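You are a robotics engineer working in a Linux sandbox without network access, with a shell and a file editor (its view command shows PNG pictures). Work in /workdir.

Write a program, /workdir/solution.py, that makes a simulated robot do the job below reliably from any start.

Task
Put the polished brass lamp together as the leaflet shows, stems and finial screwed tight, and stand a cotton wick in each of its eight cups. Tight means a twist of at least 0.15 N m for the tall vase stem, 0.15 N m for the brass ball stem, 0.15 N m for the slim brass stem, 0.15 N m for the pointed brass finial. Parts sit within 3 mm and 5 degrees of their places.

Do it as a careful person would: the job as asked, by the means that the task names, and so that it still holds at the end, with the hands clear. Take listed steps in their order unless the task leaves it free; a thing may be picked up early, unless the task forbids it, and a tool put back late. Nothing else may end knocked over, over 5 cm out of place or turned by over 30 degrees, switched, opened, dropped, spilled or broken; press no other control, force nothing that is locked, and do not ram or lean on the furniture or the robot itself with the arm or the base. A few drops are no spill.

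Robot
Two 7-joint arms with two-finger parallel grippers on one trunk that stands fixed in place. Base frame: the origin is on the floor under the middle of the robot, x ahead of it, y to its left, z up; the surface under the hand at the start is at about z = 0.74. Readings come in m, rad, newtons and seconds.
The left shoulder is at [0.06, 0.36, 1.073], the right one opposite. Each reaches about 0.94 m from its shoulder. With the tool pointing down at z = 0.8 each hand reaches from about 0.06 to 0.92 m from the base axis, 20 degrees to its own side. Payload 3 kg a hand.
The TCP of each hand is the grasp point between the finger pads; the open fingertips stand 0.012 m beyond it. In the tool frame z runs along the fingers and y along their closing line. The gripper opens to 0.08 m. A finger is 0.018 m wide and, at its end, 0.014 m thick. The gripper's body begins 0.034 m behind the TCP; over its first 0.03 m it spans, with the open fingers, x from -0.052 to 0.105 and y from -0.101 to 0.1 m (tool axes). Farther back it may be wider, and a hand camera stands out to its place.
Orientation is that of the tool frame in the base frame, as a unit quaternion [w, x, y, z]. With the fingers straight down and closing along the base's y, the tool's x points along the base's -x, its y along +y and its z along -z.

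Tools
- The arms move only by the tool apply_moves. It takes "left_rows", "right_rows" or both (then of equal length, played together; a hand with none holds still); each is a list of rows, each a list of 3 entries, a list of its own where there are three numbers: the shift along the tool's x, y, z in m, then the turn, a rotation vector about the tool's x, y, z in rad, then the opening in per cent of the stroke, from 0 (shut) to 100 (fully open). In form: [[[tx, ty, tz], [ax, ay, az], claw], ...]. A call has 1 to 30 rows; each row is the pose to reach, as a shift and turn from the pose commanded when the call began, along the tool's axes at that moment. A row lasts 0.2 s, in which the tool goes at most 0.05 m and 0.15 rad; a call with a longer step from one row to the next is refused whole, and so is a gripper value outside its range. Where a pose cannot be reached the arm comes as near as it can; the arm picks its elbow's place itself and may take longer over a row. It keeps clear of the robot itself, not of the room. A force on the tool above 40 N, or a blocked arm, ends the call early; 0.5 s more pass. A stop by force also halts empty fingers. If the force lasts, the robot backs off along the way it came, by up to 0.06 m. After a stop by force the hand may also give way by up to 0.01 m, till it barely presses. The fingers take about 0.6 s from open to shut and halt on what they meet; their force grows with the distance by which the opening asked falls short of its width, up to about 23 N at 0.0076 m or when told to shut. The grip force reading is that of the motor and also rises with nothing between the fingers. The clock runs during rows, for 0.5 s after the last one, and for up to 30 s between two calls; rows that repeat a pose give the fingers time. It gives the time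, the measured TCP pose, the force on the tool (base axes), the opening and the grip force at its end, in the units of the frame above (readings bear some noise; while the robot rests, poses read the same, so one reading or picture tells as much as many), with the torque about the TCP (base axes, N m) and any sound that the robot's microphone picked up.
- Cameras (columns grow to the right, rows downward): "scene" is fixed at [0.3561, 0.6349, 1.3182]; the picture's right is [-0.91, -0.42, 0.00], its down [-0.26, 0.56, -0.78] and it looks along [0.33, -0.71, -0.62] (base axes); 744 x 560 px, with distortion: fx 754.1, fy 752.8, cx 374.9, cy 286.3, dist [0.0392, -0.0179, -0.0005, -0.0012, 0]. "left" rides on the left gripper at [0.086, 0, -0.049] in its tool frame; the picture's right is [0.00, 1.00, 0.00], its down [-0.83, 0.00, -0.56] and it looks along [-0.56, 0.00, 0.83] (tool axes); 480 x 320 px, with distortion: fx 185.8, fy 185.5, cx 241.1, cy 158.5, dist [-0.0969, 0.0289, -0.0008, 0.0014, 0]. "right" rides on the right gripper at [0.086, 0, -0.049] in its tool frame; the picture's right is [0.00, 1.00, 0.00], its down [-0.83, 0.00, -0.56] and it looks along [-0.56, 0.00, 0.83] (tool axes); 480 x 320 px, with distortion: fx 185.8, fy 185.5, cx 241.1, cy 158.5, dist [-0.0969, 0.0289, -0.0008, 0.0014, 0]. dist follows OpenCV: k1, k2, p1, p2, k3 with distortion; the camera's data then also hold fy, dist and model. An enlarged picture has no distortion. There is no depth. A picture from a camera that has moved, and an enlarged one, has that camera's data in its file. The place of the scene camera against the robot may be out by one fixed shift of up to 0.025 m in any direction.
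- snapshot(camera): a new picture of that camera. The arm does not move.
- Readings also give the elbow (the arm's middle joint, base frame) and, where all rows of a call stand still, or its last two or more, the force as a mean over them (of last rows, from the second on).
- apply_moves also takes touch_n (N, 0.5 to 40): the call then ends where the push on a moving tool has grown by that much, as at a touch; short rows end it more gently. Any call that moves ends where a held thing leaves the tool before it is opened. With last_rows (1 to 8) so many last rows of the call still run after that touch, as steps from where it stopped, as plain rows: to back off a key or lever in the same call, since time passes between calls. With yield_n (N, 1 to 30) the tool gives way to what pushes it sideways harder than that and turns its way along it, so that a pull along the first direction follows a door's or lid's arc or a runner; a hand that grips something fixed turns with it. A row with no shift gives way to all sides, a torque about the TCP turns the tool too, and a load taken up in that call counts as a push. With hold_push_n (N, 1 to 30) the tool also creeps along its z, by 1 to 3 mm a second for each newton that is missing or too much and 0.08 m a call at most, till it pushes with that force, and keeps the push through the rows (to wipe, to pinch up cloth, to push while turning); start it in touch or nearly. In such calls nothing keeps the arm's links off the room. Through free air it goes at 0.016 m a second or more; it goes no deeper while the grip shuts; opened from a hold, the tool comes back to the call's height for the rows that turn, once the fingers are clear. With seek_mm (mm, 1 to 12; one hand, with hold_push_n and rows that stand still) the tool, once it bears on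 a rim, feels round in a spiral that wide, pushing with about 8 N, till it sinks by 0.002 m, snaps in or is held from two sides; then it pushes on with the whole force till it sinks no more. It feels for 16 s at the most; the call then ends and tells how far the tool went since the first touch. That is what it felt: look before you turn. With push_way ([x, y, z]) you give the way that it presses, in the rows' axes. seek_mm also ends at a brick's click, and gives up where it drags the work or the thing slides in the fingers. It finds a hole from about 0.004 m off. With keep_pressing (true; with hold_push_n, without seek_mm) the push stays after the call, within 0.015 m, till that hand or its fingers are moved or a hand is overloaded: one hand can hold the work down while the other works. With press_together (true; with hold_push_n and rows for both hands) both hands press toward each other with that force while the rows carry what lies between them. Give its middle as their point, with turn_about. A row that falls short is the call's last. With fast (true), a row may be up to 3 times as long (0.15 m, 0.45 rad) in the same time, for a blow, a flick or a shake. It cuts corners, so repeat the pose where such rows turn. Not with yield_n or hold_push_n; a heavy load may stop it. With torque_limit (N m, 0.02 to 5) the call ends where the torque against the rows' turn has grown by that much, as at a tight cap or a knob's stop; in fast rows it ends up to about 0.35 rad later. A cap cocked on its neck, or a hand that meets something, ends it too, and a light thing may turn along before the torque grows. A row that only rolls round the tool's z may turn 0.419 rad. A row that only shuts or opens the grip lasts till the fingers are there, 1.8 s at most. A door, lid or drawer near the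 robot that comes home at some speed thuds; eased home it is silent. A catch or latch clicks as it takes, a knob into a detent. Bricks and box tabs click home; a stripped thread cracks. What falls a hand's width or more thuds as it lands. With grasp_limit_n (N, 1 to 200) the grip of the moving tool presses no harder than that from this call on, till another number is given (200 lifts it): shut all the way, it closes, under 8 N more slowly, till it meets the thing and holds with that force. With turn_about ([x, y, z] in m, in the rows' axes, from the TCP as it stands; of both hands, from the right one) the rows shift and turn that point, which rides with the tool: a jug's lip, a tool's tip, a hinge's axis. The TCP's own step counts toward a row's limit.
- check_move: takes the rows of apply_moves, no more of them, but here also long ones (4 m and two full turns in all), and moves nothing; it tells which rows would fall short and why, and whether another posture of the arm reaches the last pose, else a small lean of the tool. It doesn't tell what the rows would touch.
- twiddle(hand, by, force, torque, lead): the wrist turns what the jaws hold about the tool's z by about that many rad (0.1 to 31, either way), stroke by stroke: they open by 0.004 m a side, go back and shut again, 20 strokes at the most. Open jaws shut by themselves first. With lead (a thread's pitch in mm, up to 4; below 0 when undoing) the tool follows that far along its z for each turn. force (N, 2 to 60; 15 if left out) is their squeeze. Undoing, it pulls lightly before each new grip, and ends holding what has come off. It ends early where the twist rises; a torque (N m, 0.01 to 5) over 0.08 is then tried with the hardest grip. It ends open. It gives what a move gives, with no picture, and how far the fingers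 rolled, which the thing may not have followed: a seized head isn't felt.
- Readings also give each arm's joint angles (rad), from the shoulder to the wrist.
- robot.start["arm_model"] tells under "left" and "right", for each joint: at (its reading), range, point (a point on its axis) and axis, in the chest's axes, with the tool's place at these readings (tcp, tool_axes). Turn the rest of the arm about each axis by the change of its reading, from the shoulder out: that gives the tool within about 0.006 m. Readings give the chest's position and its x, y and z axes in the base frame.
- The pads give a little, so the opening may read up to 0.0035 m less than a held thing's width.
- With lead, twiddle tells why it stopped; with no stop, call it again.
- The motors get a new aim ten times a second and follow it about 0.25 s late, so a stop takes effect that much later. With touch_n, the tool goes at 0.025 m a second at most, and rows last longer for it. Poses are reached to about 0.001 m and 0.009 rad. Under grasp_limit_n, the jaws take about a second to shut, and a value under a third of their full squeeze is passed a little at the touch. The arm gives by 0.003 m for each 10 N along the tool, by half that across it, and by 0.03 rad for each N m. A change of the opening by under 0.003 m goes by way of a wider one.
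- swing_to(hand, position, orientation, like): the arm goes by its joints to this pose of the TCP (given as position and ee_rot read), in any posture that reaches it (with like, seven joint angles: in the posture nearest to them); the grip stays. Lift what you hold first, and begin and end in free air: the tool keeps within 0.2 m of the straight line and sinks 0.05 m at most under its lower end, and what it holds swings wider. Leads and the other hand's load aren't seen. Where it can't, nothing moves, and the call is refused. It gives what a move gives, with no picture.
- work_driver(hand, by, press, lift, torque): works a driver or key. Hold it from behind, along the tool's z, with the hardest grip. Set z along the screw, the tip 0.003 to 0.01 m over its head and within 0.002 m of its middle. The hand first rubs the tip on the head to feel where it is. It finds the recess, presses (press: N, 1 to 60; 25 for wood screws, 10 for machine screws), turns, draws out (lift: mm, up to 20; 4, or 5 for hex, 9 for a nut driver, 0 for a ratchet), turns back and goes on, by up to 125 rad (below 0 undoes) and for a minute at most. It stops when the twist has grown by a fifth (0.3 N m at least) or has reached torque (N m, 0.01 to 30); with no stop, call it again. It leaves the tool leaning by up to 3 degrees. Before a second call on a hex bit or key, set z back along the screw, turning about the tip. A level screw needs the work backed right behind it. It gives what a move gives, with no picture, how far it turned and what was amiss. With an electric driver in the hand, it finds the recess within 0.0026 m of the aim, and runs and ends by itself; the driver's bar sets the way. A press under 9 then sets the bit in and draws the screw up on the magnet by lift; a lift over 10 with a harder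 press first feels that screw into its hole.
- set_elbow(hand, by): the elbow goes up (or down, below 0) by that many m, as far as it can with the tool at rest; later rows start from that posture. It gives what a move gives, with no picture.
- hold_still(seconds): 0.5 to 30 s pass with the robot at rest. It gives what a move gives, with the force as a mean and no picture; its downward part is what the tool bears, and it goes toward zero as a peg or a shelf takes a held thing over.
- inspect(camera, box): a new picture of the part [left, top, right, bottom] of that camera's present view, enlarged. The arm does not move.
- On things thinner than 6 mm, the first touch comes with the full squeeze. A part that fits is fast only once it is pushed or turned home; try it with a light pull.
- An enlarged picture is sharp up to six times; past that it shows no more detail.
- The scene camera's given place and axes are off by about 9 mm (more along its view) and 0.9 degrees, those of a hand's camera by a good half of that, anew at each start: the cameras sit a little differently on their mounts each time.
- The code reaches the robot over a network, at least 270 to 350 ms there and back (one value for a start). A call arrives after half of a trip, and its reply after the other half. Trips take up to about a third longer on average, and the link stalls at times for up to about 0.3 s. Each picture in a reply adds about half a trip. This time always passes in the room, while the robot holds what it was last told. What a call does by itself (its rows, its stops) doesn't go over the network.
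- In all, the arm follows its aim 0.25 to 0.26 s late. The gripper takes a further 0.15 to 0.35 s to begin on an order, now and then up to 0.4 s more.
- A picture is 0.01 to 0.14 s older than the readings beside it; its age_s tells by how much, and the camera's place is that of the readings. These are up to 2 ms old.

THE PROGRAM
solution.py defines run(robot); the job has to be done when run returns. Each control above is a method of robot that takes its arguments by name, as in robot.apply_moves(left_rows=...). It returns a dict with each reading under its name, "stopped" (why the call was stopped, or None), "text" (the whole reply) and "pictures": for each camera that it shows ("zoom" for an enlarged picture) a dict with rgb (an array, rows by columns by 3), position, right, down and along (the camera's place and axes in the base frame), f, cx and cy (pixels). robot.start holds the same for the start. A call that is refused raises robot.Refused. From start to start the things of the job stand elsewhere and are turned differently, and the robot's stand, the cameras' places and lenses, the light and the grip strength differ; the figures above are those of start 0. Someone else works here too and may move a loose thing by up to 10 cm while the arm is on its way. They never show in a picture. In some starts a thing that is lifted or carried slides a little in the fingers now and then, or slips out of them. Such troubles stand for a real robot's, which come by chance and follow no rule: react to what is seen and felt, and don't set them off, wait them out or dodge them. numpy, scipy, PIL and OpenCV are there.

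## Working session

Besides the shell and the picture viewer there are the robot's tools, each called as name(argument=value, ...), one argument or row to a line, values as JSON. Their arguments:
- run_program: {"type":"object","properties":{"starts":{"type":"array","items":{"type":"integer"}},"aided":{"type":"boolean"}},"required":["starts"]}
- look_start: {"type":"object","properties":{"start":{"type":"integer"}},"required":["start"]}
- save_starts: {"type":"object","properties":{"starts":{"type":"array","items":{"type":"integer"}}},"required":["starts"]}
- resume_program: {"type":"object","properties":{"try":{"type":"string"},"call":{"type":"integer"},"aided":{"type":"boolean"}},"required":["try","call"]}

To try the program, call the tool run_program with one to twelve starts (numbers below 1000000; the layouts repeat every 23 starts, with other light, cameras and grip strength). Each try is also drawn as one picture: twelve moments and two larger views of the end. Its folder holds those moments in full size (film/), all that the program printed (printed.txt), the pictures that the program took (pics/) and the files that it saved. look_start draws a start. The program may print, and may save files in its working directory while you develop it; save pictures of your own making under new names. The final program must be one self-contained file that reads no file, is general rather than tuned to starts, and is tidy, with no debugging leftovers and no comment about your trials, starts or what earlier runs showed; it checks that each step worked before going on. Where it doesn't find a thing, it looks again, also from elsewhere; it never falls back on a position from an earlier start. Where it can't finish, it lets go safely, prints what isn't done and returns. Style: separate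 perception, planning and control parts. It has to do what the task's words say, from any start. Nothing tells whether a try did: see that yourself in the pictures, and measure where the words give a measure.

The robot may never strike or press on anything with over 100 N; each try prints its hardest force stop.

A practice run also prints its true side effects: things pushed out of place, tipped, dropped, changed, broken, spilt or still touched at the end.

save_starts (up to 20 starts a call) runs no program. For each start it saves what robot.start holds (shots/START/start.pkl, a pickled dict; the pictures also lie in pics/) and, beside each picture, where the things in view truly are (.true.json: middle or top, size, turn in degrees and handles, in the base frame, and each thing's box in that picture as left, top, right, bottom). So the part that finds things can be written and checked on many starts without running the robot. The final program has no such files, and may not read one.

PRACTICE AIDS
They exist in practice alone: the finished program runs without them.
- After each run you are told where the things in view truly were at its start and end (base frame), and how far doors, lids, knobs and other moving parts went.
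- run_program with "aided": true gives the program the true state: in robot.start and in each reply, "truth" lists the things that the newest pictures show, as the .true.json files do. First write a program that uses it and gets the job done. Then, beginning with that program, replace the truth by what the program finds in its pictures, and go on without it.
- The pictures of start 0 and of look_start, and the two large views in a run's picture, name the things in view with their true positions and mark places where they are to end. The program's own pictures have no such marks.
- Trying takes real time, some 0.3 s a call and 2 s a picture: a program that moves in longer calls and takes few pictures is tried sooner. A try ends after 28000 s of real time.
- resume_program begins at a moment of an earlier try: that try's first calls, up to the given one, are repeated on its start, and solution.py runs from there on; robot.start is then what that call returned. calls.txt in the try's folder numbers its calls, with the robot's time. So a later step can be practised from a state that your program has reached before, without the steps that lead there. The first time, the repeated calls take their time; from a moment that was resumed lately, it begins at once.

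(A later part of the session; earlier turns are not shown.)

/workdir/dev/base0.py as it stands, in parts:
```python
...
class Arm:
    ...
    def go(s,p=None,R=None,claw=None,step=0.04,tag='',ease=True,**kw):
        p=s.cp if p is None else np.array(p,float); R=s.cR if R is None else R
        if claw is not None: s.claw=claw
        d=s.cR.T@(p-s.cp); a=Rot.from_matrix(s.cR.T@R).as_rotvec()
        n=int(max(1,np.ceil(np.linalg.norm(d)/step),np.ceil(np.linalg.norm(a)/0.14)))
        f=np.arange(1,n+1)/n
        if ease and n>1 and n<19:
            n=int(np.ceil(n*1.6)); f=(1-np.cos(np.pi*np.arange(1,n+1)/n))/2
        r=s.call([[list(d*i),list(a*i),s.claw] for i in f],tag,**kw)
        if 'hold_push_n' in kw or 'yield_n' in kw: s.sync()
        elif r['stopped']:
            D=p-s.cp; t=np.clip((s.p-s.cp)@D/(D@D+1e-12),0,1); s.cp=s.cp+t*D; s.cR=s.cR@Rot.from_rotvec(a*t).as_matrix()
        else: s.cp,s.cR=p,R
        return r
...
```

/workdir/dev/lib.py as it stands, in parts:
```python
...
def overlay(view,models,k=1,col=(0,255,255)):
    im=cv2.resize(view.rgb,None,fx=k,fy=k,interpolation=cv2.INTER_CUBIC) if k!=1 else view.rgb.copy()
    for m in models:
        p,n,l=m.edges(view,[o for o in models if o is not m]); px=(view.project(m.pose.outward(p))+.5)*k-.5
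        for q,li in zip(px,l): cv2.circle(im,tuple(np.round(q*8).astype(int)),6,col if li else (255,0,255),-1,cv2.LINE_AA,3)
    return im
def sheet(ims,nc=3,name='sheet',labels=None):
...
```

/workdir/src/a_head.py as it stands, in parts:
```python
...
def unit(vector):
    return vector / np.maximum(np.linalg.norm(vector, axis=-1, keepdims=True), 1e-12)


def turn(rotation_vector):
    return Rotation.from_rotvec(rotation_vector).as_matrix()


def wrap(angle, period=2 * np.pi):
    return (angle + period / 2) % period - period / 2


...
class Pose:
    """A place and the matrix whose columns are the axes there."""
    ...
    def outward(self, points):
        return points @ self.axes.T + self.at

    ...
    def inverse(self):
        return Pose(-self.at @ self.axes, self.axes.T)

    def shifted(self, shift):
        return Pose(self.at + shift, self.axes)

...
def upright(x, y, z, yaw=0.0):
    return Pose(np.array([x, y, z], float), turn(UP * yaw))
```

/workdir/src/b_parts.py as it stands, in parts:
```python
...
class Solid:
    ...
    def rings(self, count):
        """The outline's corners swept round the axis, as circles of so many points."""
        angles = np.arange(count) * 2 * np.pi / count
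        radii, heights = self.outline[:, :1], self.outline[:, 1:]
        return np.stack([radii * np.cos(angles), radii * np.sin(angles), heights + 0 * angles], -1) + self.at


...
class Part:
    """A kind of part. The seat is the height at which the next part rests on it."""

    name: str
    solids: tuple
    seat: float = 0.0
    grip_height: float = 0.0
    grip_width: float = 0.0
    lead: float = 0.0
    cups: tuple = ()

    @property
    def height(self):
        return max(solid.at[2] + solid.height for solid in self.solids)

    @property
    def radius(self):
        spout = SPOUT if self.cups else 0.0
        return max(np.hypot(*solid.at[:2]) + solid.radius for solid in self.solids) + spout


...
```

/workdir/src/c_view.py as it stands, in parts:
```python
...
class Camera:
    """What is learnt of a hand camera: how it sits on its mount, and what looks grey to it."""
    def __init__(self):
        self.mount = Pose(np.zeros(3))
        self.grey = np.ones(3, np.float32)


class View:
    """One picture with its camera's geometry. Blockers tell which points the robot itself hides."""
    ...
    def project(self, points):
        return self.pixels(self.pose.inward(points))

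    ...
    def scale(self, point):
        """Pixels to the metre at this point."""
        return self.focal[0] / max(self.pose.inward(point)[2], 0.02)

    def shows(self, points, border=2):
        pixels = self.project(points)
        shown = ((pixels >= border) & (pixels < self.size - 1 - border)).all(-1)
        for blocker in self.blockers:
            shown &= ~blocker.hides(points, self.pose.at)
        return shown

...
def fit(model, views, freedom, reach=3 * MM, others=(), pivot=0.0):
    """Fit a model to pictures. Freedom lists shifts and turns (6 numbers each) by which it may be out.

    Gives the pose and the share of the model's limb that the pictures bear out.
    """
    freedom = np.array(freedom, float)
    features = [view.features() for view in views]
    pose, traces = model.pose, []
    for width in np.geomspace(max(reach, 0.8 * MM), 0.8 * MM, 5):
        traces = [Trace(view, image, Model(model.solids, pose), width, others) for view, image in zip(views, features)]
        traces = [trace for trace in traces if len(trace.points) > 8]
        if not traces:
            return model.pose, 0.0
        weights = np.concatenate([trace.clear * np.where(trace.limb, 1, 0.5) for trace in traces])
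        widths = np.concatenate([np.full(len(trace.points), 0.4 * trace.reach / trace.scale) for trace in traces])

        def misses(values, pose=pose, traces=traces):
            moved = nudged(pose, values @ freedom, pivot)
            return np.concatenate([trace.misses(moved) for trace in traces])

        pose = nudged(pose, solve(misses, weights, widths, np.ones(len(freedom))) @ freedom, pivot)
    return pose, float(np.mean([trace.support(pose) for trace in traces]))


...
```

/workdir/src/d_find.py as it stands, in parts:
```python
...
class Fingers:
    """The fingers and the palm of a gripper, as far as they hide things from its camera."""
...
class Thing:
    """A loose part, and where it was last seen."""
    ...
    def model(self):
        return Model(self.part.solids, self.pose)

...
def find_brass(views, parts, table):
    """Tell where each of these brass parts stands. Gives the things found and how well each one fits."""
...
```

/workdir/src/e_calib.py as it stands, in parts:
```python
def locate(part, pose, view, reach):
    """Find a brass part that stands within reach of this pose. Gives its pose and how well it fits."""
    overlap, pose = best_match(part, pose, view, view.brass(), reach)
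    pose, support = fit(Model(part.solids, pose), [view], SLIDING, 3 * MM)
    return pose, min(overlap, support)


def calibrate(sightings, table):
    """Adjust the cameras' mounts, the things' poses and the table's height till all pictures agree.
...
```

View /workdir/tmp/sheet.png

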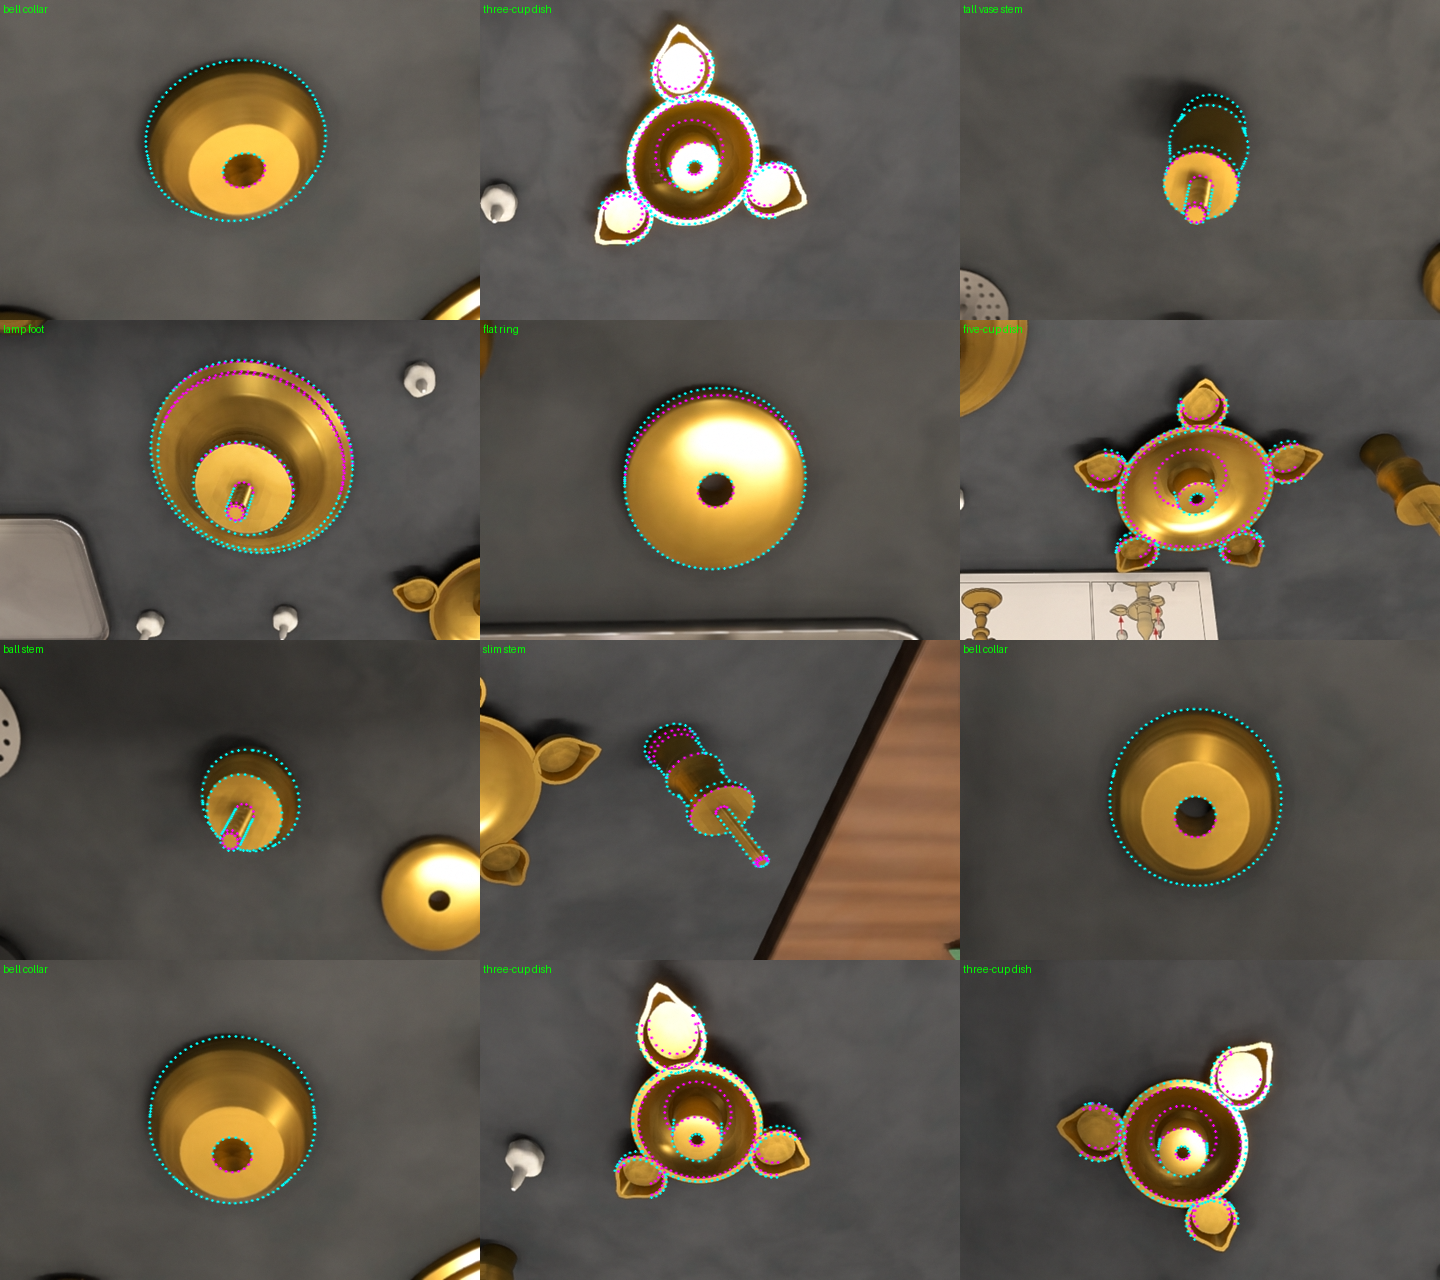

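```bash
cd /workdir; df -h . | tail -1; du -sh runs; ls runs/009_start7 runs/009_start7/pics | head -30; cat runs/009_start7/pics/$(ls runs/009_start7/pics | grep zoom | grep json | head -1); tail -30 runs/007_start8/printed.txt | cut -c1-420
```

```text
/dev/vda        252G  1.8G   80G   3% /
356M	runs
runs/009_start7:
calls.txt
film
film.png
pics
printed.txt
shots.pkl
solution.py

runs/009_start7/pics:
000_left.json
000_left.png
000_right.json
000_right.png
000_scene.json
000_scene.png
002_left.json
002_left.png
003_right.json
003_right.png
005_left.json
005_left.png
006_right.json
006_right.png
009_left.json
009_left.png
010_right.json
010_right.png
011_zoom.json
011_zoom.png
{"position": [0.364, -0.1494, 1.1279], "right": [-0.0007, 1.0, -0.0001], "down": [0.8266, 0.0006, 0.5627], "along": [0.5627, 0.0004, -0.8266], "f": 693.1, "cx": 68.4, "cy": 147.9, "age_s": 0.085} r t 54.8 [0.6447, -0.0435, 0.9029] [0.0, -0.39, 0.921, 0.001] F [0.3, 1.2, -3.7] T [-0.02, 0.0, -0.02] w 0.031 27.4 
 r t 57.2 [0.6456, -0.0427, 0.881] [0.0, -0.39, 0.921, 0.001] F [0.4, -0.5, -4.1] T [0.02, 0.05, -0.05] w 0.031 27.9 
  fine r t 58.3 [0.6441, -0.0414, 0.8802] [0.0, -0.39, 0.921, 0.001] F [0.4, -0.6, -2.2] T [-0.01, 0.01, -0.01] w 0.031 28.0 
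  fine r t 59.4 [0.6455, -0.0424, 0.8788] [0.0, -0.39, 0.921, 0.001] F [-0.8, 0.7, -3.0] T [-0.02, 0.01, -0.02] w 0.031 27.4 
  fine r t 60.5 [0.6454, -0.0423, 0.8798] [0.0, -0.39, 0.921, 0.001] F [0.5, 0.3, -5.0] T [0.02, -0.02, 0.02] w 0.031 28.0 
   TRUE brass lamp foot [0.645, -0.042, 0.778] yaw 92.0 tilt 0 [0.74, 0.816]
   TRUE tall vase stem [0.645, -0.042, 0.864] yaw 147.0 tilt 1 [0.819, 0.91]
 r t 63.3 [0.6445, -0.0424, 0.8707] [0.0, -0.39, 0.921, 0.002] F [-0.3, -0.5, -2.9] T [0.06, 0.02, 0.03] w 0.0314 27.9 STOP
     >> ["stopped in row 7 (right hand): the force on the tool changed by as much as was asked; the commanded pose now lies on the row's line, as far along as the tool got"]
   TRUE brass lamp foot [0.645, -0.042, 0.778] yaw 92.0 tilt 0 [0.74, 0.816]
   TRUE tall vase stem [0.645, -0.042, 0.855] yaw 148.0 tilt 0 [0.81, 0.9]
seek r t 68.9 [0.6448, -0.0422, 0.8707] [0.0, -0.39, 0.921, 0.001] F [0.8, 0.0, -2.1] T [-0.02, 0.02, 0.01] w 0.0314 28.1 STOP
     >> ['the right tool went since the first touch: [0.0003, 0.0001, 0.0]', 'stopped in row 3 (right hand): it sank and bears again, or is held from two sides; the commanded pose is now the measured one']
   TRUE brass lamp foot [0.645, -0.042, 0.778] yaw 92.0 tilt 0 [0.74, 0.816]
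   TRUE tall vase stem [0.645, -0.042, 0.855] yaw 148.0 tilt 0 [0.81, 0.9]
twiddle r t 99.8 [0.6445, -0.0427, 0.869] [-0.001, -0.388, 0.922, 0.004] F [0.1, -0.2, -0.7] T [0.04, 0.03, -0.03] w 0.0483 0.0 
     >> ['fingers rolled: 6.283', 'strokes: 4']
   TRUE brass lamp foot [0.645, -0.042, 0.778] yaw 92.0 tilt 0 [0.74, 0.816]
   TRUE brass bell collar [0.645, -0.043, 0.795] yaw 133.0 tilt 0 [0.785, 0.805]
   TRUE tall vase stem [0.645, -0.042, 0.854] yaw 148.0 tilt 0 [0.809, 0.899]
twiddle r t 131.2 [0.6454, -0.0421, 0.8674] [-0.001, -0.387, 0.922, 0.004] F [-0.3, -0.5, -0.6] T [0.01, 0.02, 0.03] w 0.0483 0.0 
     >> ['fingers rolled: 6.283', 'strokes: 4']
   TRUE brass lamp foot [0.645, -0.042, 0.778] yaw 92.0 tilt 0 [0.74, 0.816]
   TRUE brass bell collar [0.645, -0.043, 0.795] yaw 133.0 tilt 0 [0.785, 0.805]
   TRUE tall vase stem [0.645, -0.042, 0.852] yaw 148.0 tilt 0 [0.807, 0.897]
twiddle r t 171.4 [0.6449, -0.0423, 0.8664] [0.001, -0.647, 0.763, 0.006] F [-0.3, 0.5, 0.1] T [0.02, -0.02, -0.01] w 0.0485 0.2 STOP
     >> ['fingers rolled: 6.545', 'strokes: 5', 'stopped: the twist at the wrist rose to the torque asked for']
   TRUE brass lamp foot [0.645, -0.042, 0.778] yaw 92.0 tilt 0 [0.74, 0.816]
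   TRUE brass bell collar [0.645, -0.043, 0.795] yaw 133.0 tilt 0 [0.785, 0.805]
   TRUE tall vase stem [0.645, -0.042, 0.85] yaw 136.0 tilt 0 [0.805, 0.895]
```

```bash
cd /workdir; cat > src/m_hand.py <<'E'

# --------------------------------------------------------------------------
# Control
# --------------------------------------------------------------------------

class Stopped(Trouble):
    """A move ended early, for a reason that was not asked for."""


class Hand:
    """One arm with its gripper and camera.

    Rows count from the commanded pose, which no reading gives, so the hand keeps an estimate of it: its aim.
    """

    def __init__(self, robot, side, readings):
        self.robot, self.side, self.readings = robot, side, readings
        self.arm = Arm(side)
        self.camera = Camera()
        self.aim = self.pose
        self.doubt = MM
        self.opening = min(self.width, FULL_OPENING)
        self.lens = robot.snapshot(camera=side)["pictures"][side]
        self.lens_place = self.pose.inverse() @ View(self.lens, self.camera).stated

    def reading(self, name):
        return self.readings[f"{self.side}_{name}"]

    @property
    def pose(self):
        w, x, y, z = self.reading("ee_rot")
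        return Pose(np.array(self.reading("position"), float), Rotation.from_quat([x, y, z, w]).as_matrix())

    @property
    def width(self):
        return self.reading("grip_width")

    def note(self, reply):
        self.readings.update({name: value for name, value in reply.items() if name != "pictures"})
        return reply

    def settle_aim(self, travel, scatter):
        """Draw the aim toward the measured pose, the more so the farther the hand has gone unchecked."""
        self.doubt = np.hypot(self.doubt, 0.1 * MM + 0.004 * travel)
        error = self.pose.at - self.aim.at
        twist = Rotation.from_matrix(self.pose.axes @ self.aim.axes.T).as_rotvec()
        if np.linalg.norm(error) > 5 * MM or np.linalg.norm(twist) > 0.03:
            return self.take_aim()
        gain = self.doubt ** 2 / (self.doubt ** 2 + scatter ** 2)
        self.aim = Pose(self.aim.at + gain * error, turn(0.2 * twist) @ self.aim.axes)
        self.doubt *= np.sqrt(1 - gain)

    def take_aim(self):
        self.aim, self.doubt = self.pose, MM

    def play(self, poses, **options):
        """Run one call through these poses, a row to each."""
        rows = []
        for pose in poses:
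            step = self.aim.inverse() @ pose
            rows.append([step.at.tolist(), Rotation.from_matrix(step.axes).as_rotvec().tolist(),
                         float(np.clip(100 * self.opening / FULL_OPENING, 0, 100))])
        start = self.aim
        reply = self.note(self.robot.apply_moves(**{f"{self.side}_rows": rows}, **options))
        way = poses[-1].at - start.at
        travel = np.linalg.norm(way)
        if "hold_push_n" in options or (reply["stopped"] and "touch_n" not in options):
            self.take_aim()
        elif reply["stopped"]:
            self.aim = start.shifted(unit(way) * ((self.pose.at - start.at) @ unit(way)))
        else:
            self.aim = poses[-1]
            self.settle_aim(travel, 0.6 * MM if travel < 0.1 else 1.5 * MM)
        return reply["stopped"]

    def move(self, *goals, pace=0.04):
        """Go through these poses in free air, easing in and out of each leg."""
        legs = []
        for start, goal in zip((self.aim, *goals), goals):
            legs += self.arm.legs(start, goal, pace)
        while legs:
            poses = legs.pop(0)
            while legs and len(poses) + len(legs[0]) <= MAX_ROWS:
                poses = poses + legs.pop(0)
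            stopped = self.play(poses)
            if stopped:
                raise Stopped(stopped)
        if goals and np.linalg.norm(self.pose.at - goals[-1].at) > 0.012:
            raise Stopped("the hand fell short")

    def feel(self, goal, force, step=4 * MM):
        """Go slowly to this pose. Tells whether the hand met something on the way."""
        count = int(np.clip(np.ceil(np.linalg.norm(goal.at - self.aim.at) / step), 1, MAX_ROWS))
        poses = [self.arm.between(self.aim, goal, share) for share in np.arange(1, count + 1) / count]
        stopped = self.play(poses, touch_n=force)
        if stopped and "as much as was asked" not in stopped:
            raise Stopped(stopped)
        return bool(stopped)

    def grip(self, opening, **options):
        self.opening = opening
        self.play([self.aim], **options)
        self.doubt = MM

    def fingers(self):
        return Fingers(self.pose, self.width + 2 * MM, self.camera.margin)

    def look(self):
        """Take the whole picture."""
        picture = self.robot.snapshot(camera=self.side)["pictures"][self.side]
        return View(picture, self.camera, [self.fingers()])

    def preview(self, pose=None):
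        """The view that the camera would have with the hand at this pose."""
        pose = pose or self.pose
        view = View(self.lens, self.camera, [replace(self.fingers(), tool=pose)])
        view.stated = pose @ self.lens_place
        return view

    def zoom(self, points, margin):
        """Take an enlarged picture of these points, with a margin in metres round them."""
        view = self.preview()
        points = np.reshape(points, (-1, 3))
        pixels = view.project(points)
        pad = margin * view.scale(points.mean(0))
        low, high = pixels.min(0) - pad, pixels.max(0) + pad
        half = view.size / 2 * np.clip(((high - low) / view.size).max(), 1 / 6.5, 1)
        middle = np.clip((low + high) / 2, half, view.size - half)
        box = [int(round(edge)) for edge in (*(middle - half), *(middle + half))]
        picture = self.robot.inspect(camera=self.side, box=box)["pictures"]["zoom"]
        return View(picture, self.camera, [self.fingers()])

    def zoom_on(self, model, margin):
        return self.zoom(model.pose.outward(np.concatenate([s.rings(8).reshape(-1, 3) for s in model.solids])), margin)

E
cat > src/h_arm.py <<'E'

# --------------------------------------------------------------------------
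# Planning
# --------------------------------------------------------------------------

FULL_OPENING = 0.08
MAX_ROWS = 30
FINGERS_DOWN = np.diag([-1.0, 1.0, -1.0])


def hand_axes(yaw, pitch=0.0):
    """Tool axes. At no yaw the camera is on the robot's side; a pitch above 0 lowers the camera."""
    return turn(UP * yaw) @ turn([0, -pitch, 0]) @ FINGERS_DOWN


class Arm:
    """The geometry of one arm: what it reaches, and where its links then lie."""

    def __init__(self, side):
        self.sign = 1 if side == "left" else -1
        self.shoulder = np.array([0.06, 0.36 * self.sign, 1.073])

    def yaw_and_lean(self, pose):
        """Split a tool pose's turn into a yaw within the wrist's range and a lean."""
        level = Pose(pose.at, pose.axes @ FINGERS_DOWN)
        middle = np.arctan2(*(pose.at - self.shoulder)[1::-1]) - 0.785 * self.sign
        yaw = middle + wrap(level.yaw - middle)
        return yaw, Rotation.from_matrix(turn(-UP * yaw) @ level.axes).as_rotvec()

    def between(self, start, goal, share):
        (yaw0, lean0), (yaw1, lean1) = self.yaw_and_lean(start), self.yaw_and_lean(goal)
        axes = turn(UP * (yaw0 + share * (yaw1 - yaw0))) @ turn(lean0 + share * (lean1 - lean0)) @ FINGERS_DOWN
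        return Pose(start.at + share * (goal.at - start.at), axes)

    def legs(self, start, goal, pace):
        """Rows for a straight move that eases in and out, as lists short enough for one call each."""
        (yaw0, lean0), (yaw1, lean1) = self.yaw_and_lean(start), self.yaw_and_lean(goal)
        angle = np.hypot(yaw1 - yaw0, np.linalg.norm(lean1 - lean0) + 0.4 * abs(yaw1 - yaw0) * np.linalg.norm(lean0))
        count = int(np.ceil(max(np.linalg.norm(goal.at - start.at) / pace, angle / 0.135, 1)))
        if count > MAX_ROWS - 4:
            middle = self.between(start, goal, 0.5)
            return self.legs(start, middle, pace) + self.legs(middle, goal, pace)
        speeds = np.r_[0.5, np.ones(count - 1), 0.45, 0.15]
        return [[self.between(start, goal, share) for share in np.cumsum(speeds) / speeds.sum()]]

E
sed -i 's/        self.grey = np.ones(3, np.float32)/        self.grey = np.ones(3, np.float32)\n        self.margin = 8 * MM/' src/c_view.py
cat > dev/hook.py <<'E'

# ---- dev hook ----
import pickle as _pk, time as _tm, traceback as _tb, builtins as _bi
_LOG=open('log.txt','w'); _REC=open('rec.pkl','wb')
def log(*a):
    print(*a,file=_LOG); _LOG.flush()
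def _pack(r):
    r=dict(r)
    if r.get('pictures'): r['pictures']={k:dict(p,rgb=cv2.imencode('.png',p['rgb'],[cv2.IMWRITE_PNG_COMPRESSION,1])[1]) for k,p in r['pictures'].items()}
    return r
class _Rec:
    def __init__(s,robot):
        s._r=robot; s.start=robot.start; s.Refused=robot.Refused; s.n=0; s.truth=robot.start.get('truth'); s.tag=''
        _pk.dump(('start',{},_pack(robot.start),''),_REC)
    def __getattr__(s,name):
        def call(**kw):
            s.n+=1
            try: r=getattr(s._r,name)(**kw)
            except s.Refused as e:
                log(s.n,name,'REFUSED',e); _pk.dump((name,kw,str(e),s.tag),_REC); _REC.flush(); raise
            _pk.dump((name,kw,_pack(r),s.tag),_REC); _REC.flush()
            if r.get('truth'): s.truth=r['truth']
            side=kw.get('hand') or ('left' if 'left_rows' in kw else 'right')
            o={k:v for k,v in kw.items() if not k.endswith('rows')}
            if 'time' in r and name not in('snapshot',):
                g=lambda k:r[side+'_'+k]
                ex=[l for l in r['text'].split('\n') if not l.startswith(('time','left_','right_','chest')) and 'joints allow' not in l]
                log(f"#{s.n} {r['time']:.0f}s {name[:5]} {side[0]} n{len(kw.get(side+'_rows',[]))}",g('position'),g('ee_rot'),'F',g('ft_force'),'w',g('grip_width'),g('grip_force'),o or '',ex or '')
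            else: log(f"#{s.n}",name,o,s.tag)
            return r
        return call
_run=run
def run(robot):
    global ROBOT
    ROBOT=_Rec(robot); t=_tm.process_time()
    try: _run(ROBOT)
    except Exception:
        log(_tb.format_exc()); print('CRASH',_tb.format_exc()[-300:])
    log('cpu',_tm.process_time()-t)
E
cat > dev/x1.py <<'E'
def run(robot):
    rd=dict(robot.start); H={s:Hand(robot,s,rd) for s in SIDES}
    V=[]
    for s,h in H.items():
        sg=h.arm.sign
        for x,y,yaw in((.60,.36,0),(.45,.36,0),(.45,.16,0)):
            h.move(Pose(np.array([x,y*sg,1.08]),hand_axes(yaw))); robot.tag='survey'; V.append(h.look())
        h.move(Pose(np.array([.4,.4*sg,1.08]),hand_axes(0)))
    th,_=find_brass(V,BRASS_PARTS,0.74)
    T={t.part:t for t in th}
    N={'collar':COLLAR,'ring':RING}
    for t in robot.start['truth']:
        for k,p in N.items():
            if k in t['name']: T[p]=Thing(p,upright(*t['centre'][:2],0.74))
    W=[Thing(WICK,upright(*t['centre'][:2],0.74)) for t in robot.start['truth'] if 'wick' in t['name'] and t['centre'][0]<0.6][:3]
    for s,h in H.items():
        sg=h.arm.sign
        for t in list(T.values())+W:
            if (t.pose.at[1]>0)!=(sg>0) or t.pose.at[0]>0.8: continue
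            robot.tag='geo '+t.part.name; c=t.pose.at
            log('THING',t.part.name,c)
            def at(d,z,yaw,pitch):
                R=hand_axes(yaw,pitch); eye=c+turn(UP*yaw)@np.array([-d,0,z])
                return Pose(eye-R@np.array([0.086,0,-0.049]),R)
            k=1.25 if t.part.radius>.05 else 1
            for pose in (at(.0,.24,0,0),at(.12,.19,.9*sg,0),at(.17,.175,-.9*sg,0),at(.20,.175,0,0),at(.25,.14,0,.5)):
                h.move(pose); h.zoom_on(t.model,0.018)
        h.move(h.aim.shifted(UP*(1.05-h.aim.at[2])))
        h.move(Pose(np.array([.4,.4*sg,1.08]),hand_axes(0)))
    robot.tag='foot'
    h=H['right']; c=T[FOOT].pose.at
    for t in robot.start['truth']:
        if 'foot' in t['name']: c=np.array(t['centre'][:2]+[.74])
    R=hand_axes(0); h.move(Pose(c+UP*.25,R),Pose(c+UP*.09,R)); h.feel(Pose(c+UP*.046,R),5); h.grip(0); h.look()
    h.move(Pose(c+UP*.15,R)); h.look(); robot.hold_still(seconds=1)
    d=np.array(GOAL+[.74]); h.move(Pose(d+UP*.15,R@turn(UP*.8)),Pose(d+UP*.06,R@turn(UP*.8))); h.feel(Pose(d+UP*.04,R@turn(UP*.8)),8); h.look(); h.grip(.08); h.move(h.aim.shifted(UP*.2)); h.look()
GOAL=[.60,-.22]
E
python - <<'E'
import json,glob
T=json.load(open(glob.glob('/workdir/shots/9/**/*scene*.true.json',recursive=True)[0]))
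for t in T: print(t['name'],t['centre'])
E
```

```text
Traceback (most recent call last):
  File "<stdin>", line 3, in <module>
TypeError: string indices must be integers, not 'str'
```

View /workdir/shots/9/pics/000_scene.png

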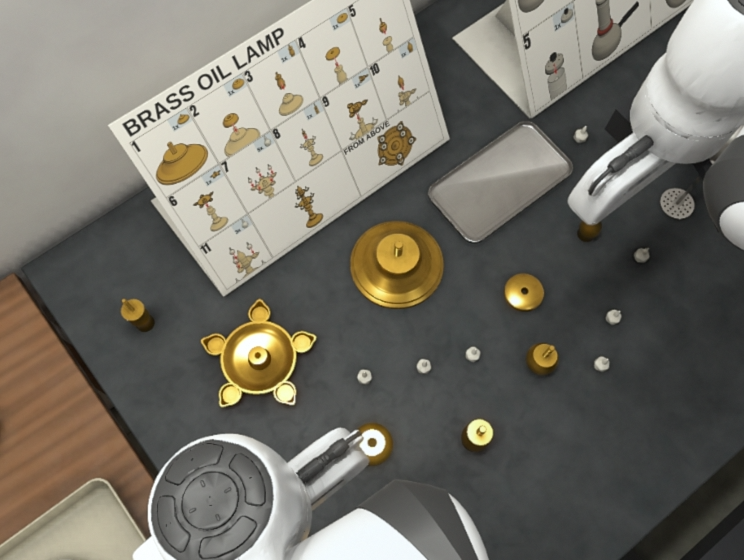

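```bash
cd /workdir; python - <<'E'
s=open('dev/x1.py').read()
s=s.replace("""            for pose in (at(.0,.24,0,0),at(.12,.19,.9*sg,0),at(.17,.175,-.9*sg,0),at(.20,.175,0,0),at(.25,.14,0,.5)):
                h.move(pose); h.zoom_on(t.model,0.018)
""","""            far=c[1]<-.2
            for pose in (at(.02,.24,0,0),at(.12,.19,.9*sg,0),at(.17,.175,-1.3 if far else -.9*sg,0),at(.20,.18,0,0),at(.23,.14,0 if c[0]>.6 or far else -1.0*sg,.5)):
                try: h.move(pose)
                except Stopped as e: log('STOP',e)
                h.zoom_on(t.model,0.018)
""").replace("UP*.046","UP*.051").replace("GOAL=[.60,-.22]","GOAL=[.36,-.06]").replace("d+UP*.04,","d+UP*.045,").replace("d+UP*.06,","d+UP*.065,").replace("UP*.15","UP*.165")
s=s.replace("and t['centre'][0]<0.6]","and t['centre'][0]<0.62 and t['centre'][1]>-.1]")
open('dev/x1.py','w').write(s)
E
cat > dev/build.sh <<'E'
#!/bin/bash
# build.sh [extra dev files]: dev build with the recorder; build.sh final: the clean file
cd /workdir
if [ "$1" = final ]; then cat src/*.py > solution.py; else cat src/*.py "$@" dev/hook.py > solution.py; fi
python -m py_compile solution.py && wc -l solution.py
E
chmod +x dev/build.sh; dev/build.sh dev/x1.py; (for i in $(seq 40); do sleep 10; ps -eo pcpu,rss,cmd --sort=-pcpu | head -3 | cut -c1-150; done > tmp/ps.txt 2>&1 &)
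```

```text
877 solution.py
```

run_program(
  starts=[9],
  aided=true,
)

```text
start 9: the program ran to its end; ended at 240 s after 135 calls; force stops 0; side effects: lamp foot is still touched; picture: runs/010_start9/film.png
truly, at the start (base frame, m): brass lamp foot middle [0.715, -0.044, 0.778], turned 66.0 degrees; brass bell collar middle [0.532, 0.144, 0.75], turned 94.0 degrees; flat brass ring middle [0.568, -0.159, 0.747], turned 42.0 degrees; five-cup oil dish middle [0.714, 0.195, 0.754], turned -90.0 degrees; three-cup oil dish middle [0.446, 0.299, 0.754], turned -134.0 degrees; cotton wick middle [0.423, -0.174, 0.757], turned -44.0 degrees; cotton wick middle [0.706, -0.399, 0.757], turned 136.0 degrees; cotton wick middle [0.463, -0.234, 0.757], turned 84.0 degrees; cotton wick middle [0.626, -0.333, 0.757], turned 0.0 degrees; cotton wick middle [0.61, 0.096, 0.757], turned -97.0 degrees; cotton wick middle [0.543, -0.042, 0.757], turned 91.0 degrees; cotton wick middle [0.506, -0.333, 0.757], turned -23.0 degrees; cotton wick middle [0.572, 0.023, 0.757], turned -25.0 degrees; tall vase stem middle [0.454, 0.032, 0.785], turned 136.0 degrees; brass ball stem middle [0.479, -0.11, 0.779], turned 89.0 degrees; slim brass stem middle [0.863, 0.292, 0.79], turned 171.0 degrees
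truly, at the end (base frame, m): brass lamp foot middle [0.716, -0.045, 0.778], turned 65.0 degrees; brass bell collar middle [0.532, 0.144, 0.75], turned 94.0 degrees; flat brass ring middle [0.568, -0.159, 0.747], turned 42.0 degrees; five-cup oil dish middle [0.714, 0.195, 0.754], turned -90.0 degrees; three-cup oil dish middle [0.446, 0.299, 0.754], turned -134.0 degrees; cotton wick middle [0.423, -0.174, 0.757], turned -44.0 degrees; cotton wick middle [0.706, -0.399, 0.757], turned 136.0 degrees; cotton wick middle [0.463, -0.234, 0.757], turned 84.0 degrees; cotton wick middle [0.626, -0.333, 0.757], turned 0.0 degrees; cotton wick middle [0.61, 0.096, 0.757], turned -97.0 degrees; cotton wick middle [0.543, -0.042, 0.757], turned 91.0 degrees; cotton wick middle [0.506, -0.333, 0.757], turned -23.0 degrees; cotton wick middle [0.572, 0.023, 0.757], turned -25.0 degrees; tall vase stem middle [0.454, 0.032, 0.785], turned 136.0 degrees; brass ball stem middle [0.529, -0.088, 0.779], turned 87.0 degrees; slim brass stem middle [0.863, 0.292, 0.79], turned 171.0 degrees
CRASH 6, in run
    h.move(Pose(c+UP*.165,R)); h.look(); robot.hold_still(seconds=1)
    ~~~~~~^^^^^^^^^^^^^^^^^^^
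  File "solution.py", line 750, in move
    raise Stopped(stopped)
<run_path>.Stopped: stopped in row 3 (right hand): the held thing left the tool; the commanded pose is now the measured one
```

```bash
cd /workdir; tail -22 runs/010_start9/log.txt | cut -c1-250; grep -c STOP runs/010_start9/log.txt; sed -n 4,9p tmp/ps.txt; cat >> dev/lib.py <<'E'
def records(run):
    d=sorted(glob.glob(f'/workdir/runs/{run}*'))[-1]; f=open(d+'/rec.pkl','rb'); out=[]
    while True:
        try: out.append(pickle.load(f))
        except (EOFError,pickle.UnpicklingError): return out
def unpack(r):
    if isinstance(r,dict) and r.get('pictures'): r=dict(r,pictures={k:dict(p,rgb=cv2.imdecode(p['rgb'],1)) for k,p in r['pictures'].items()})
    return r
def rviews(run,cams=None):
    cams=cams or {c:Camera() for c in SIDES}; rd={}; out=[]
    for n,(name,kw,r,tag) in enumerate(records(run)):
        if isinstance(r,str): continue
        rd.update({k:v for k,v in r.items() if k!='pictures'})
        if name in('snapshot','inspect') and kw['camera']!='scene':
            c=kw['camera']; q=rd[c+'_ee_rot']; tool=Pose(np.array(rd[c+'_position']),Rotation.from_quat(q[1:]+q[:1]).as_matrix())
            v=View(list(unpack(r)['pictures'].values())[0],cams[c],[Fingers(tool,rd[c+'_grip_width']+.002)])
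            v.tag,v.n,v.side,v.tool,v.truth=tag,n,c,tool,r.get('truth'); out.append(v)
    return out,cams
E
cat > dev/t4.py <<'E'
exec(open('/workdir/dev/lib.py').read())
V,cams=rviews('010'); G=[v for v in V if v.tag.startswith('geo')]
print(len(G)); sheet([v.rgb for v in G[2::5]+G[4::5]][:20],4,labels=[v.tag for v in G[2::5]+G[4::5]])
E
python dev/t4.py
```

```text
#126 inspect {'camera': 'right', 'box': [202, 187, 280, 239]} geo cotton wick
#127 222s apply r n11 [0.4731, -0.1518, 0.8785] [0.219, -0.462, 0.851, 0.12] F [0.4, -0.5, 0.3] w 0.0799 0.1  
#128 inspect {'camera': 'right', 'box': [203, 129, 279, 179]} geo cotton wick
#129 225s apply r n7 [0.4727, -0.1505, 1.0489] [0.216, -0.464, 0.851, 0.12] F [0.0, 0.1, 0.3] w 0.0799 0.1  
#130 228s apply r n12 [0.4011, -0.3996, 1.0795] [0.001, -0.002, 1.0, -0.001] F [0.6, 0.2, 0.9] w 0.0799 0.1  
#131 234s apply r n22 [0.7138, -0.0434, 0.8311] [0.001, -0.002, 1.0, -0.001] F [0.1, -0.7, 0.1] w 0.0799 0.1  
#132 236s apply r n10 [0.7158, -0.0447, 0.792] [0.001, -0.002, 1.0, -0.001] F [-0.7, 0.5, 0.4] w 0.0799 0.0 {'touch_n': 5} 
#133 238s apply r n1 [0.7155, -0.0442, 0.7937] [0.002, -0.003, 1.0, -0.001] F [-1.6, -1.1, 3.8] w 0.0614 32.5  
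#134 snapshot {'camera': 'right'} foot
#135 240s apply r n5 [0.7143, -0.0449, 0.821] [0.003, 0.003, 1.0, 0.001] F [-0.7, -3.7, -3.6] w 0.0123 0.9  ['stopped in row 3 (right hand): the held thing left the tool; the commanded pose is now the measured one']
Traceback (most recent call last):
  File "solution.py", line 874, in run
    try: _run(ROBOT)
         ~~~~^^^^^^^
  File "solution.py", line 836, in run
    h.move(Pose(c+UP*.165,R)); h.look(); robot.hold_still(seconds=1)
    ~~~~~~^^^^^^^^^^^^^^^^^^^
  File "solution.py", line 750, in move
    raise Stopped(stopped)
<run_path>.Stopped: stopped in row 3 (right hand): the held thing left the tool; the commanded pose is now the measured one

cpu 5.920225423
1
%CPU   RSS CMD
 0.4 12856 /process_api --firecracker-init --addr 0.0.0.0:2024 --max-ws-buffer-size 32768 --block-local-connections --log-vsock-port 5002 --control-vs
%CPU   RSS CMD
 0.4 12852 /process_api --firecracker-init --addr 0.0.0.0:2024 --max-ws-buffer-size 32768 --block-local-connections --log-vsock-port 5002 --control-vs
55
```

View /workdir/tmp/sheet.png

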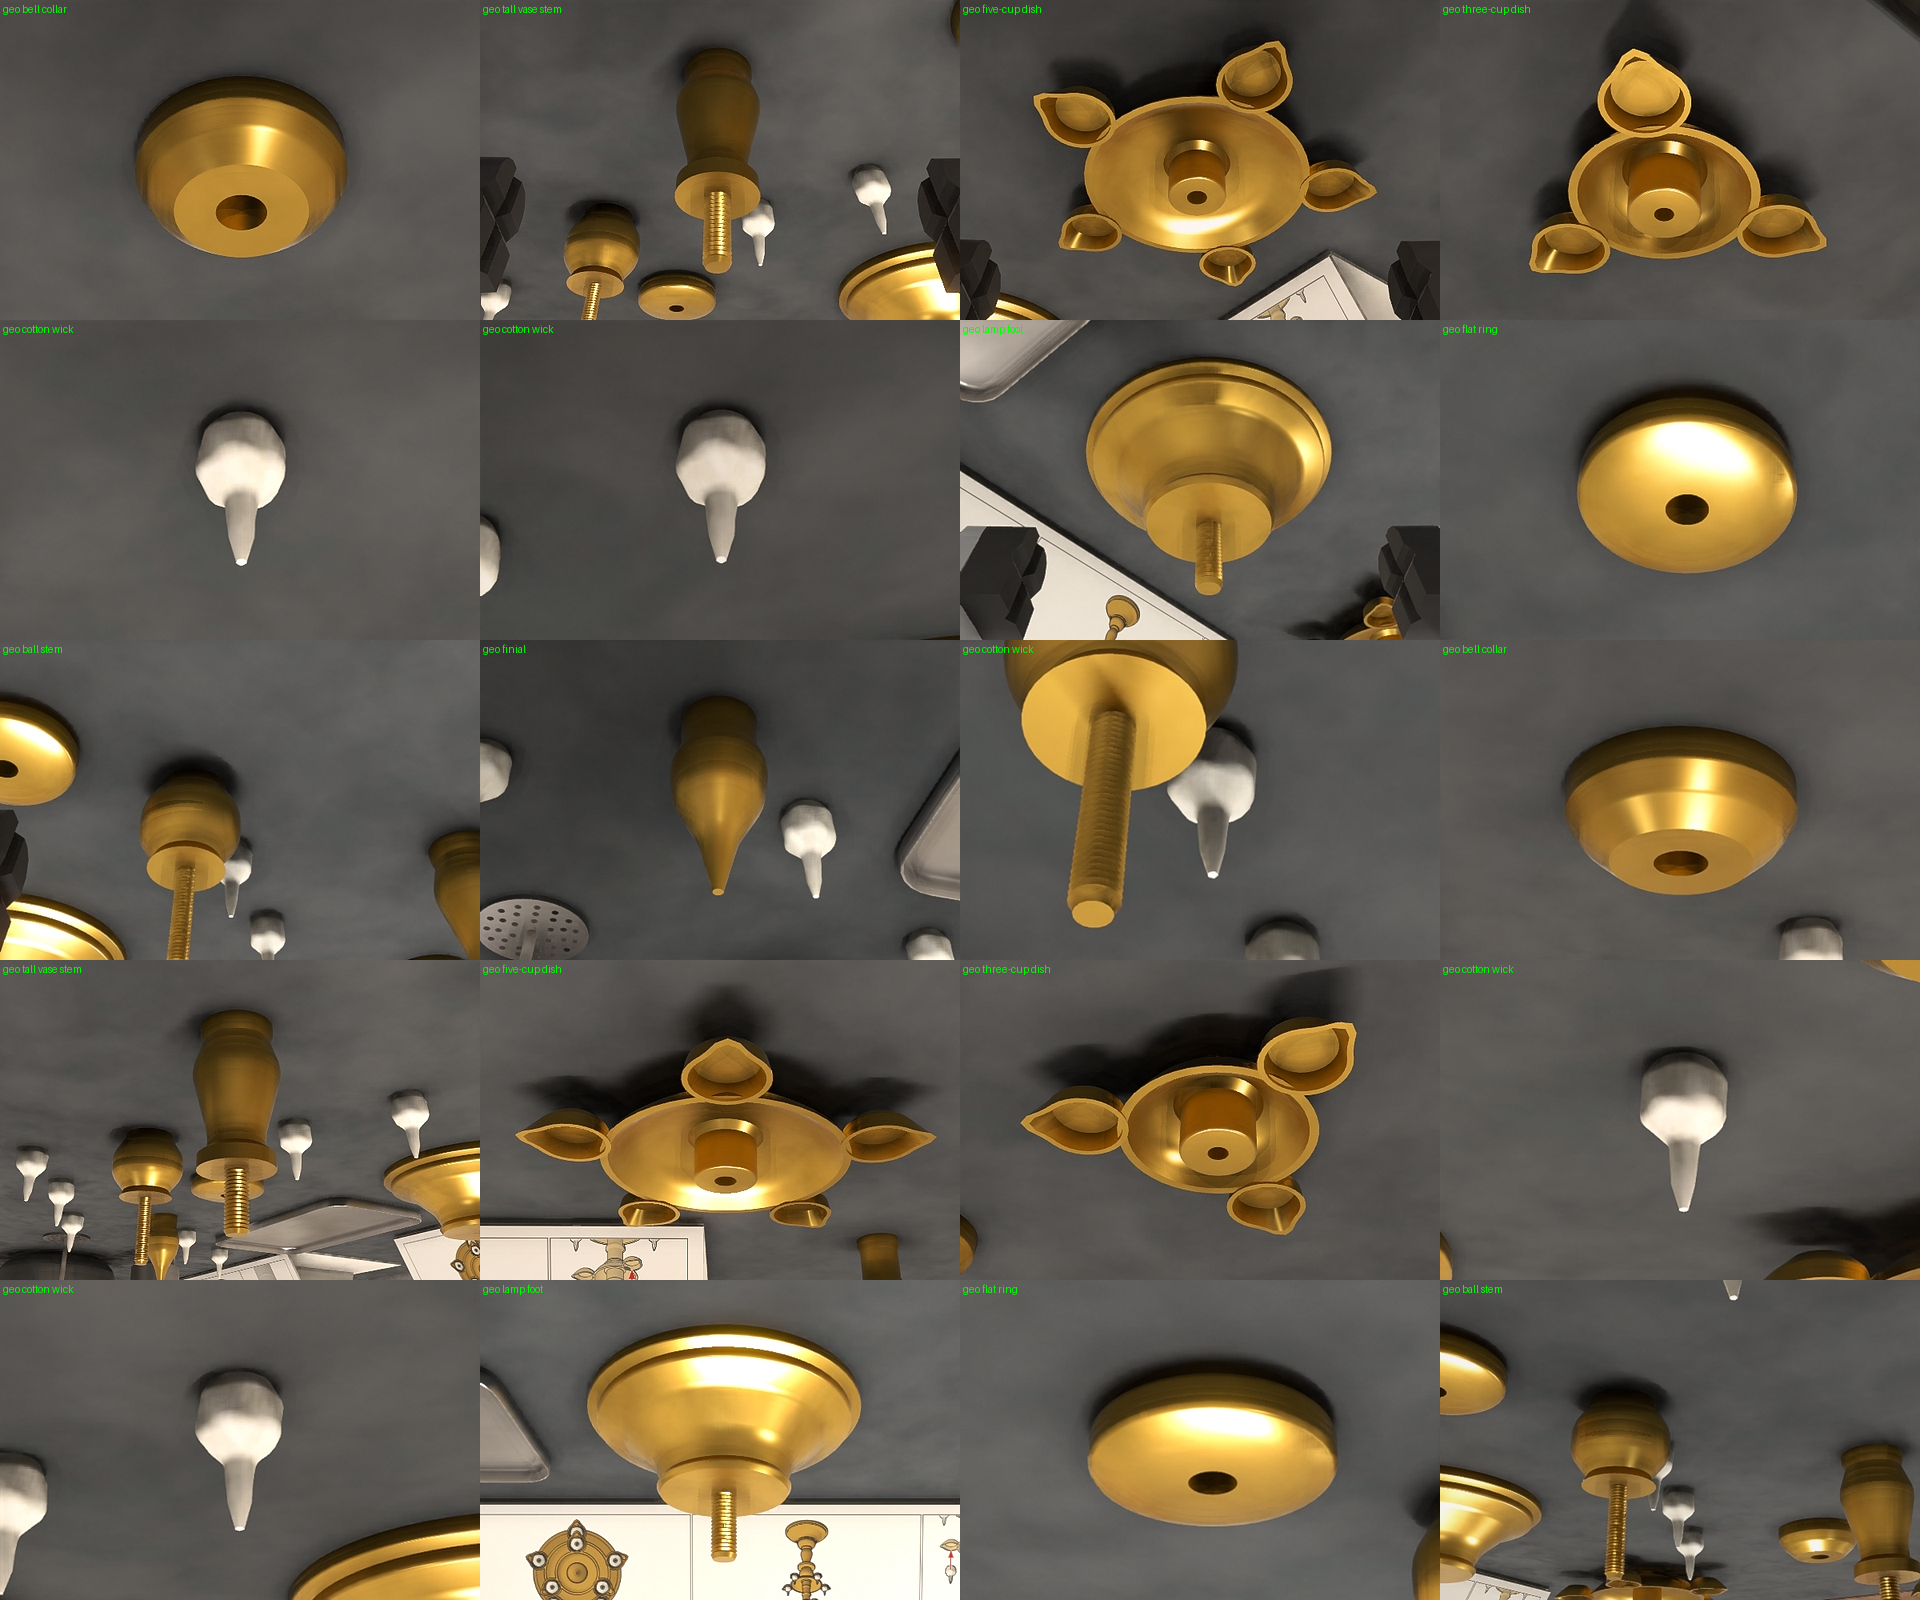

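```bash
cd /workdir; cat > dev/geo.py <<'E'
exec(open('/workdir/dev/lib.py').read())
def geodata():
    V,cams=rviews('010'); G=[v for v in V if v.tag.startswith('geo')]
    L=[l for l in open('/workdir/runs/010_start9/log.txt') if l.startswith('THING')]
    P={p.name:p for p in BRASS_PARTS+(WICK,)}; sg=[]
    for i,l in enumerate(L):
        c=np.array(l[l.index('[')+1:l.index(']')].split(),float); part=P[l[6:l.index('[')].strip()]
        t=Thing(part,upright(*c))
        if part is BALL: t.pose=upright(.529,-.088,.74)
        if part.cups: t.pose=locate(part,t.pose,G[5*i+1],.02)[0]
        sg+=[(v,t) for v in G[5*i:5*i+5] if part is not BALL or v.shows(t.middle[None],40)[0]]
    tb=calibrate([s for s in sg if s[1].part is not WICK],.74)
    for t in dict.fromkeys(t for v,t in sg if t.part is WICK):
        t.pose=upright(*t.pose.at[:2],tb); t.pose,q=fit(t.model,[v for v,u in sg if u is t],SLIDING[:2],3*MM)
    return sg,cams,tb
if __name__=='__main__':
    sg,cams,tb=geodata()
    print(tb,[(c.mount.at*1000).round(1).tolist()+np.degrees(Rotation.from_matrix(c.mount.axes).as_rotvec()).round(2).tolist() for c in cams.values()])
    for t in dict.fromkeys(t for v,t in sg): print(t.part.name,t.pose.at)
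    ims=[]
    for p,k in eval(sys.argv[1]):
        v,t=[s for s in sg if s[1].part is p][k]
        ims.append(overlay(v,[t.model],2)[::-1,::-1].copy())
    sheet(ims,2)
E
python dev/geo.py "[(DISH3,4),(DISH5,4),(DISH3,0),(FINIAL,4),(FOOT,4),(WICK,4)]"
```

```text
0.738065152748055 [[-0.3, -2.1, 3.0, 0.05, 0.1, -0.15], [0.5, 0.5, 1.6, 0.69, -0.39, 0.16]]
bell collar [0.5334 0.1438 0.7381]
tall vase stem [0.4548 0.0322 0.7381]
five-cup dish [0.7205 0.195  0.7381]
three-cup dish [0.4559 0.2908 0.7381]
cotton wick [0.6111 0.0965 0.7381]
cotton wick [0.5724 0.023  0.7381]
lamp foot [ 0.7154 -0.0434  0.7381]
flat ring [ 0.5684 -0.1586  0.7381]
ball stem [ 0.5287 -0.0872  0.7381]
finial [ 0.5819 -0.2952  0.7381]
cotton wick [ 0.5429 -0.0411  0.7381]
```

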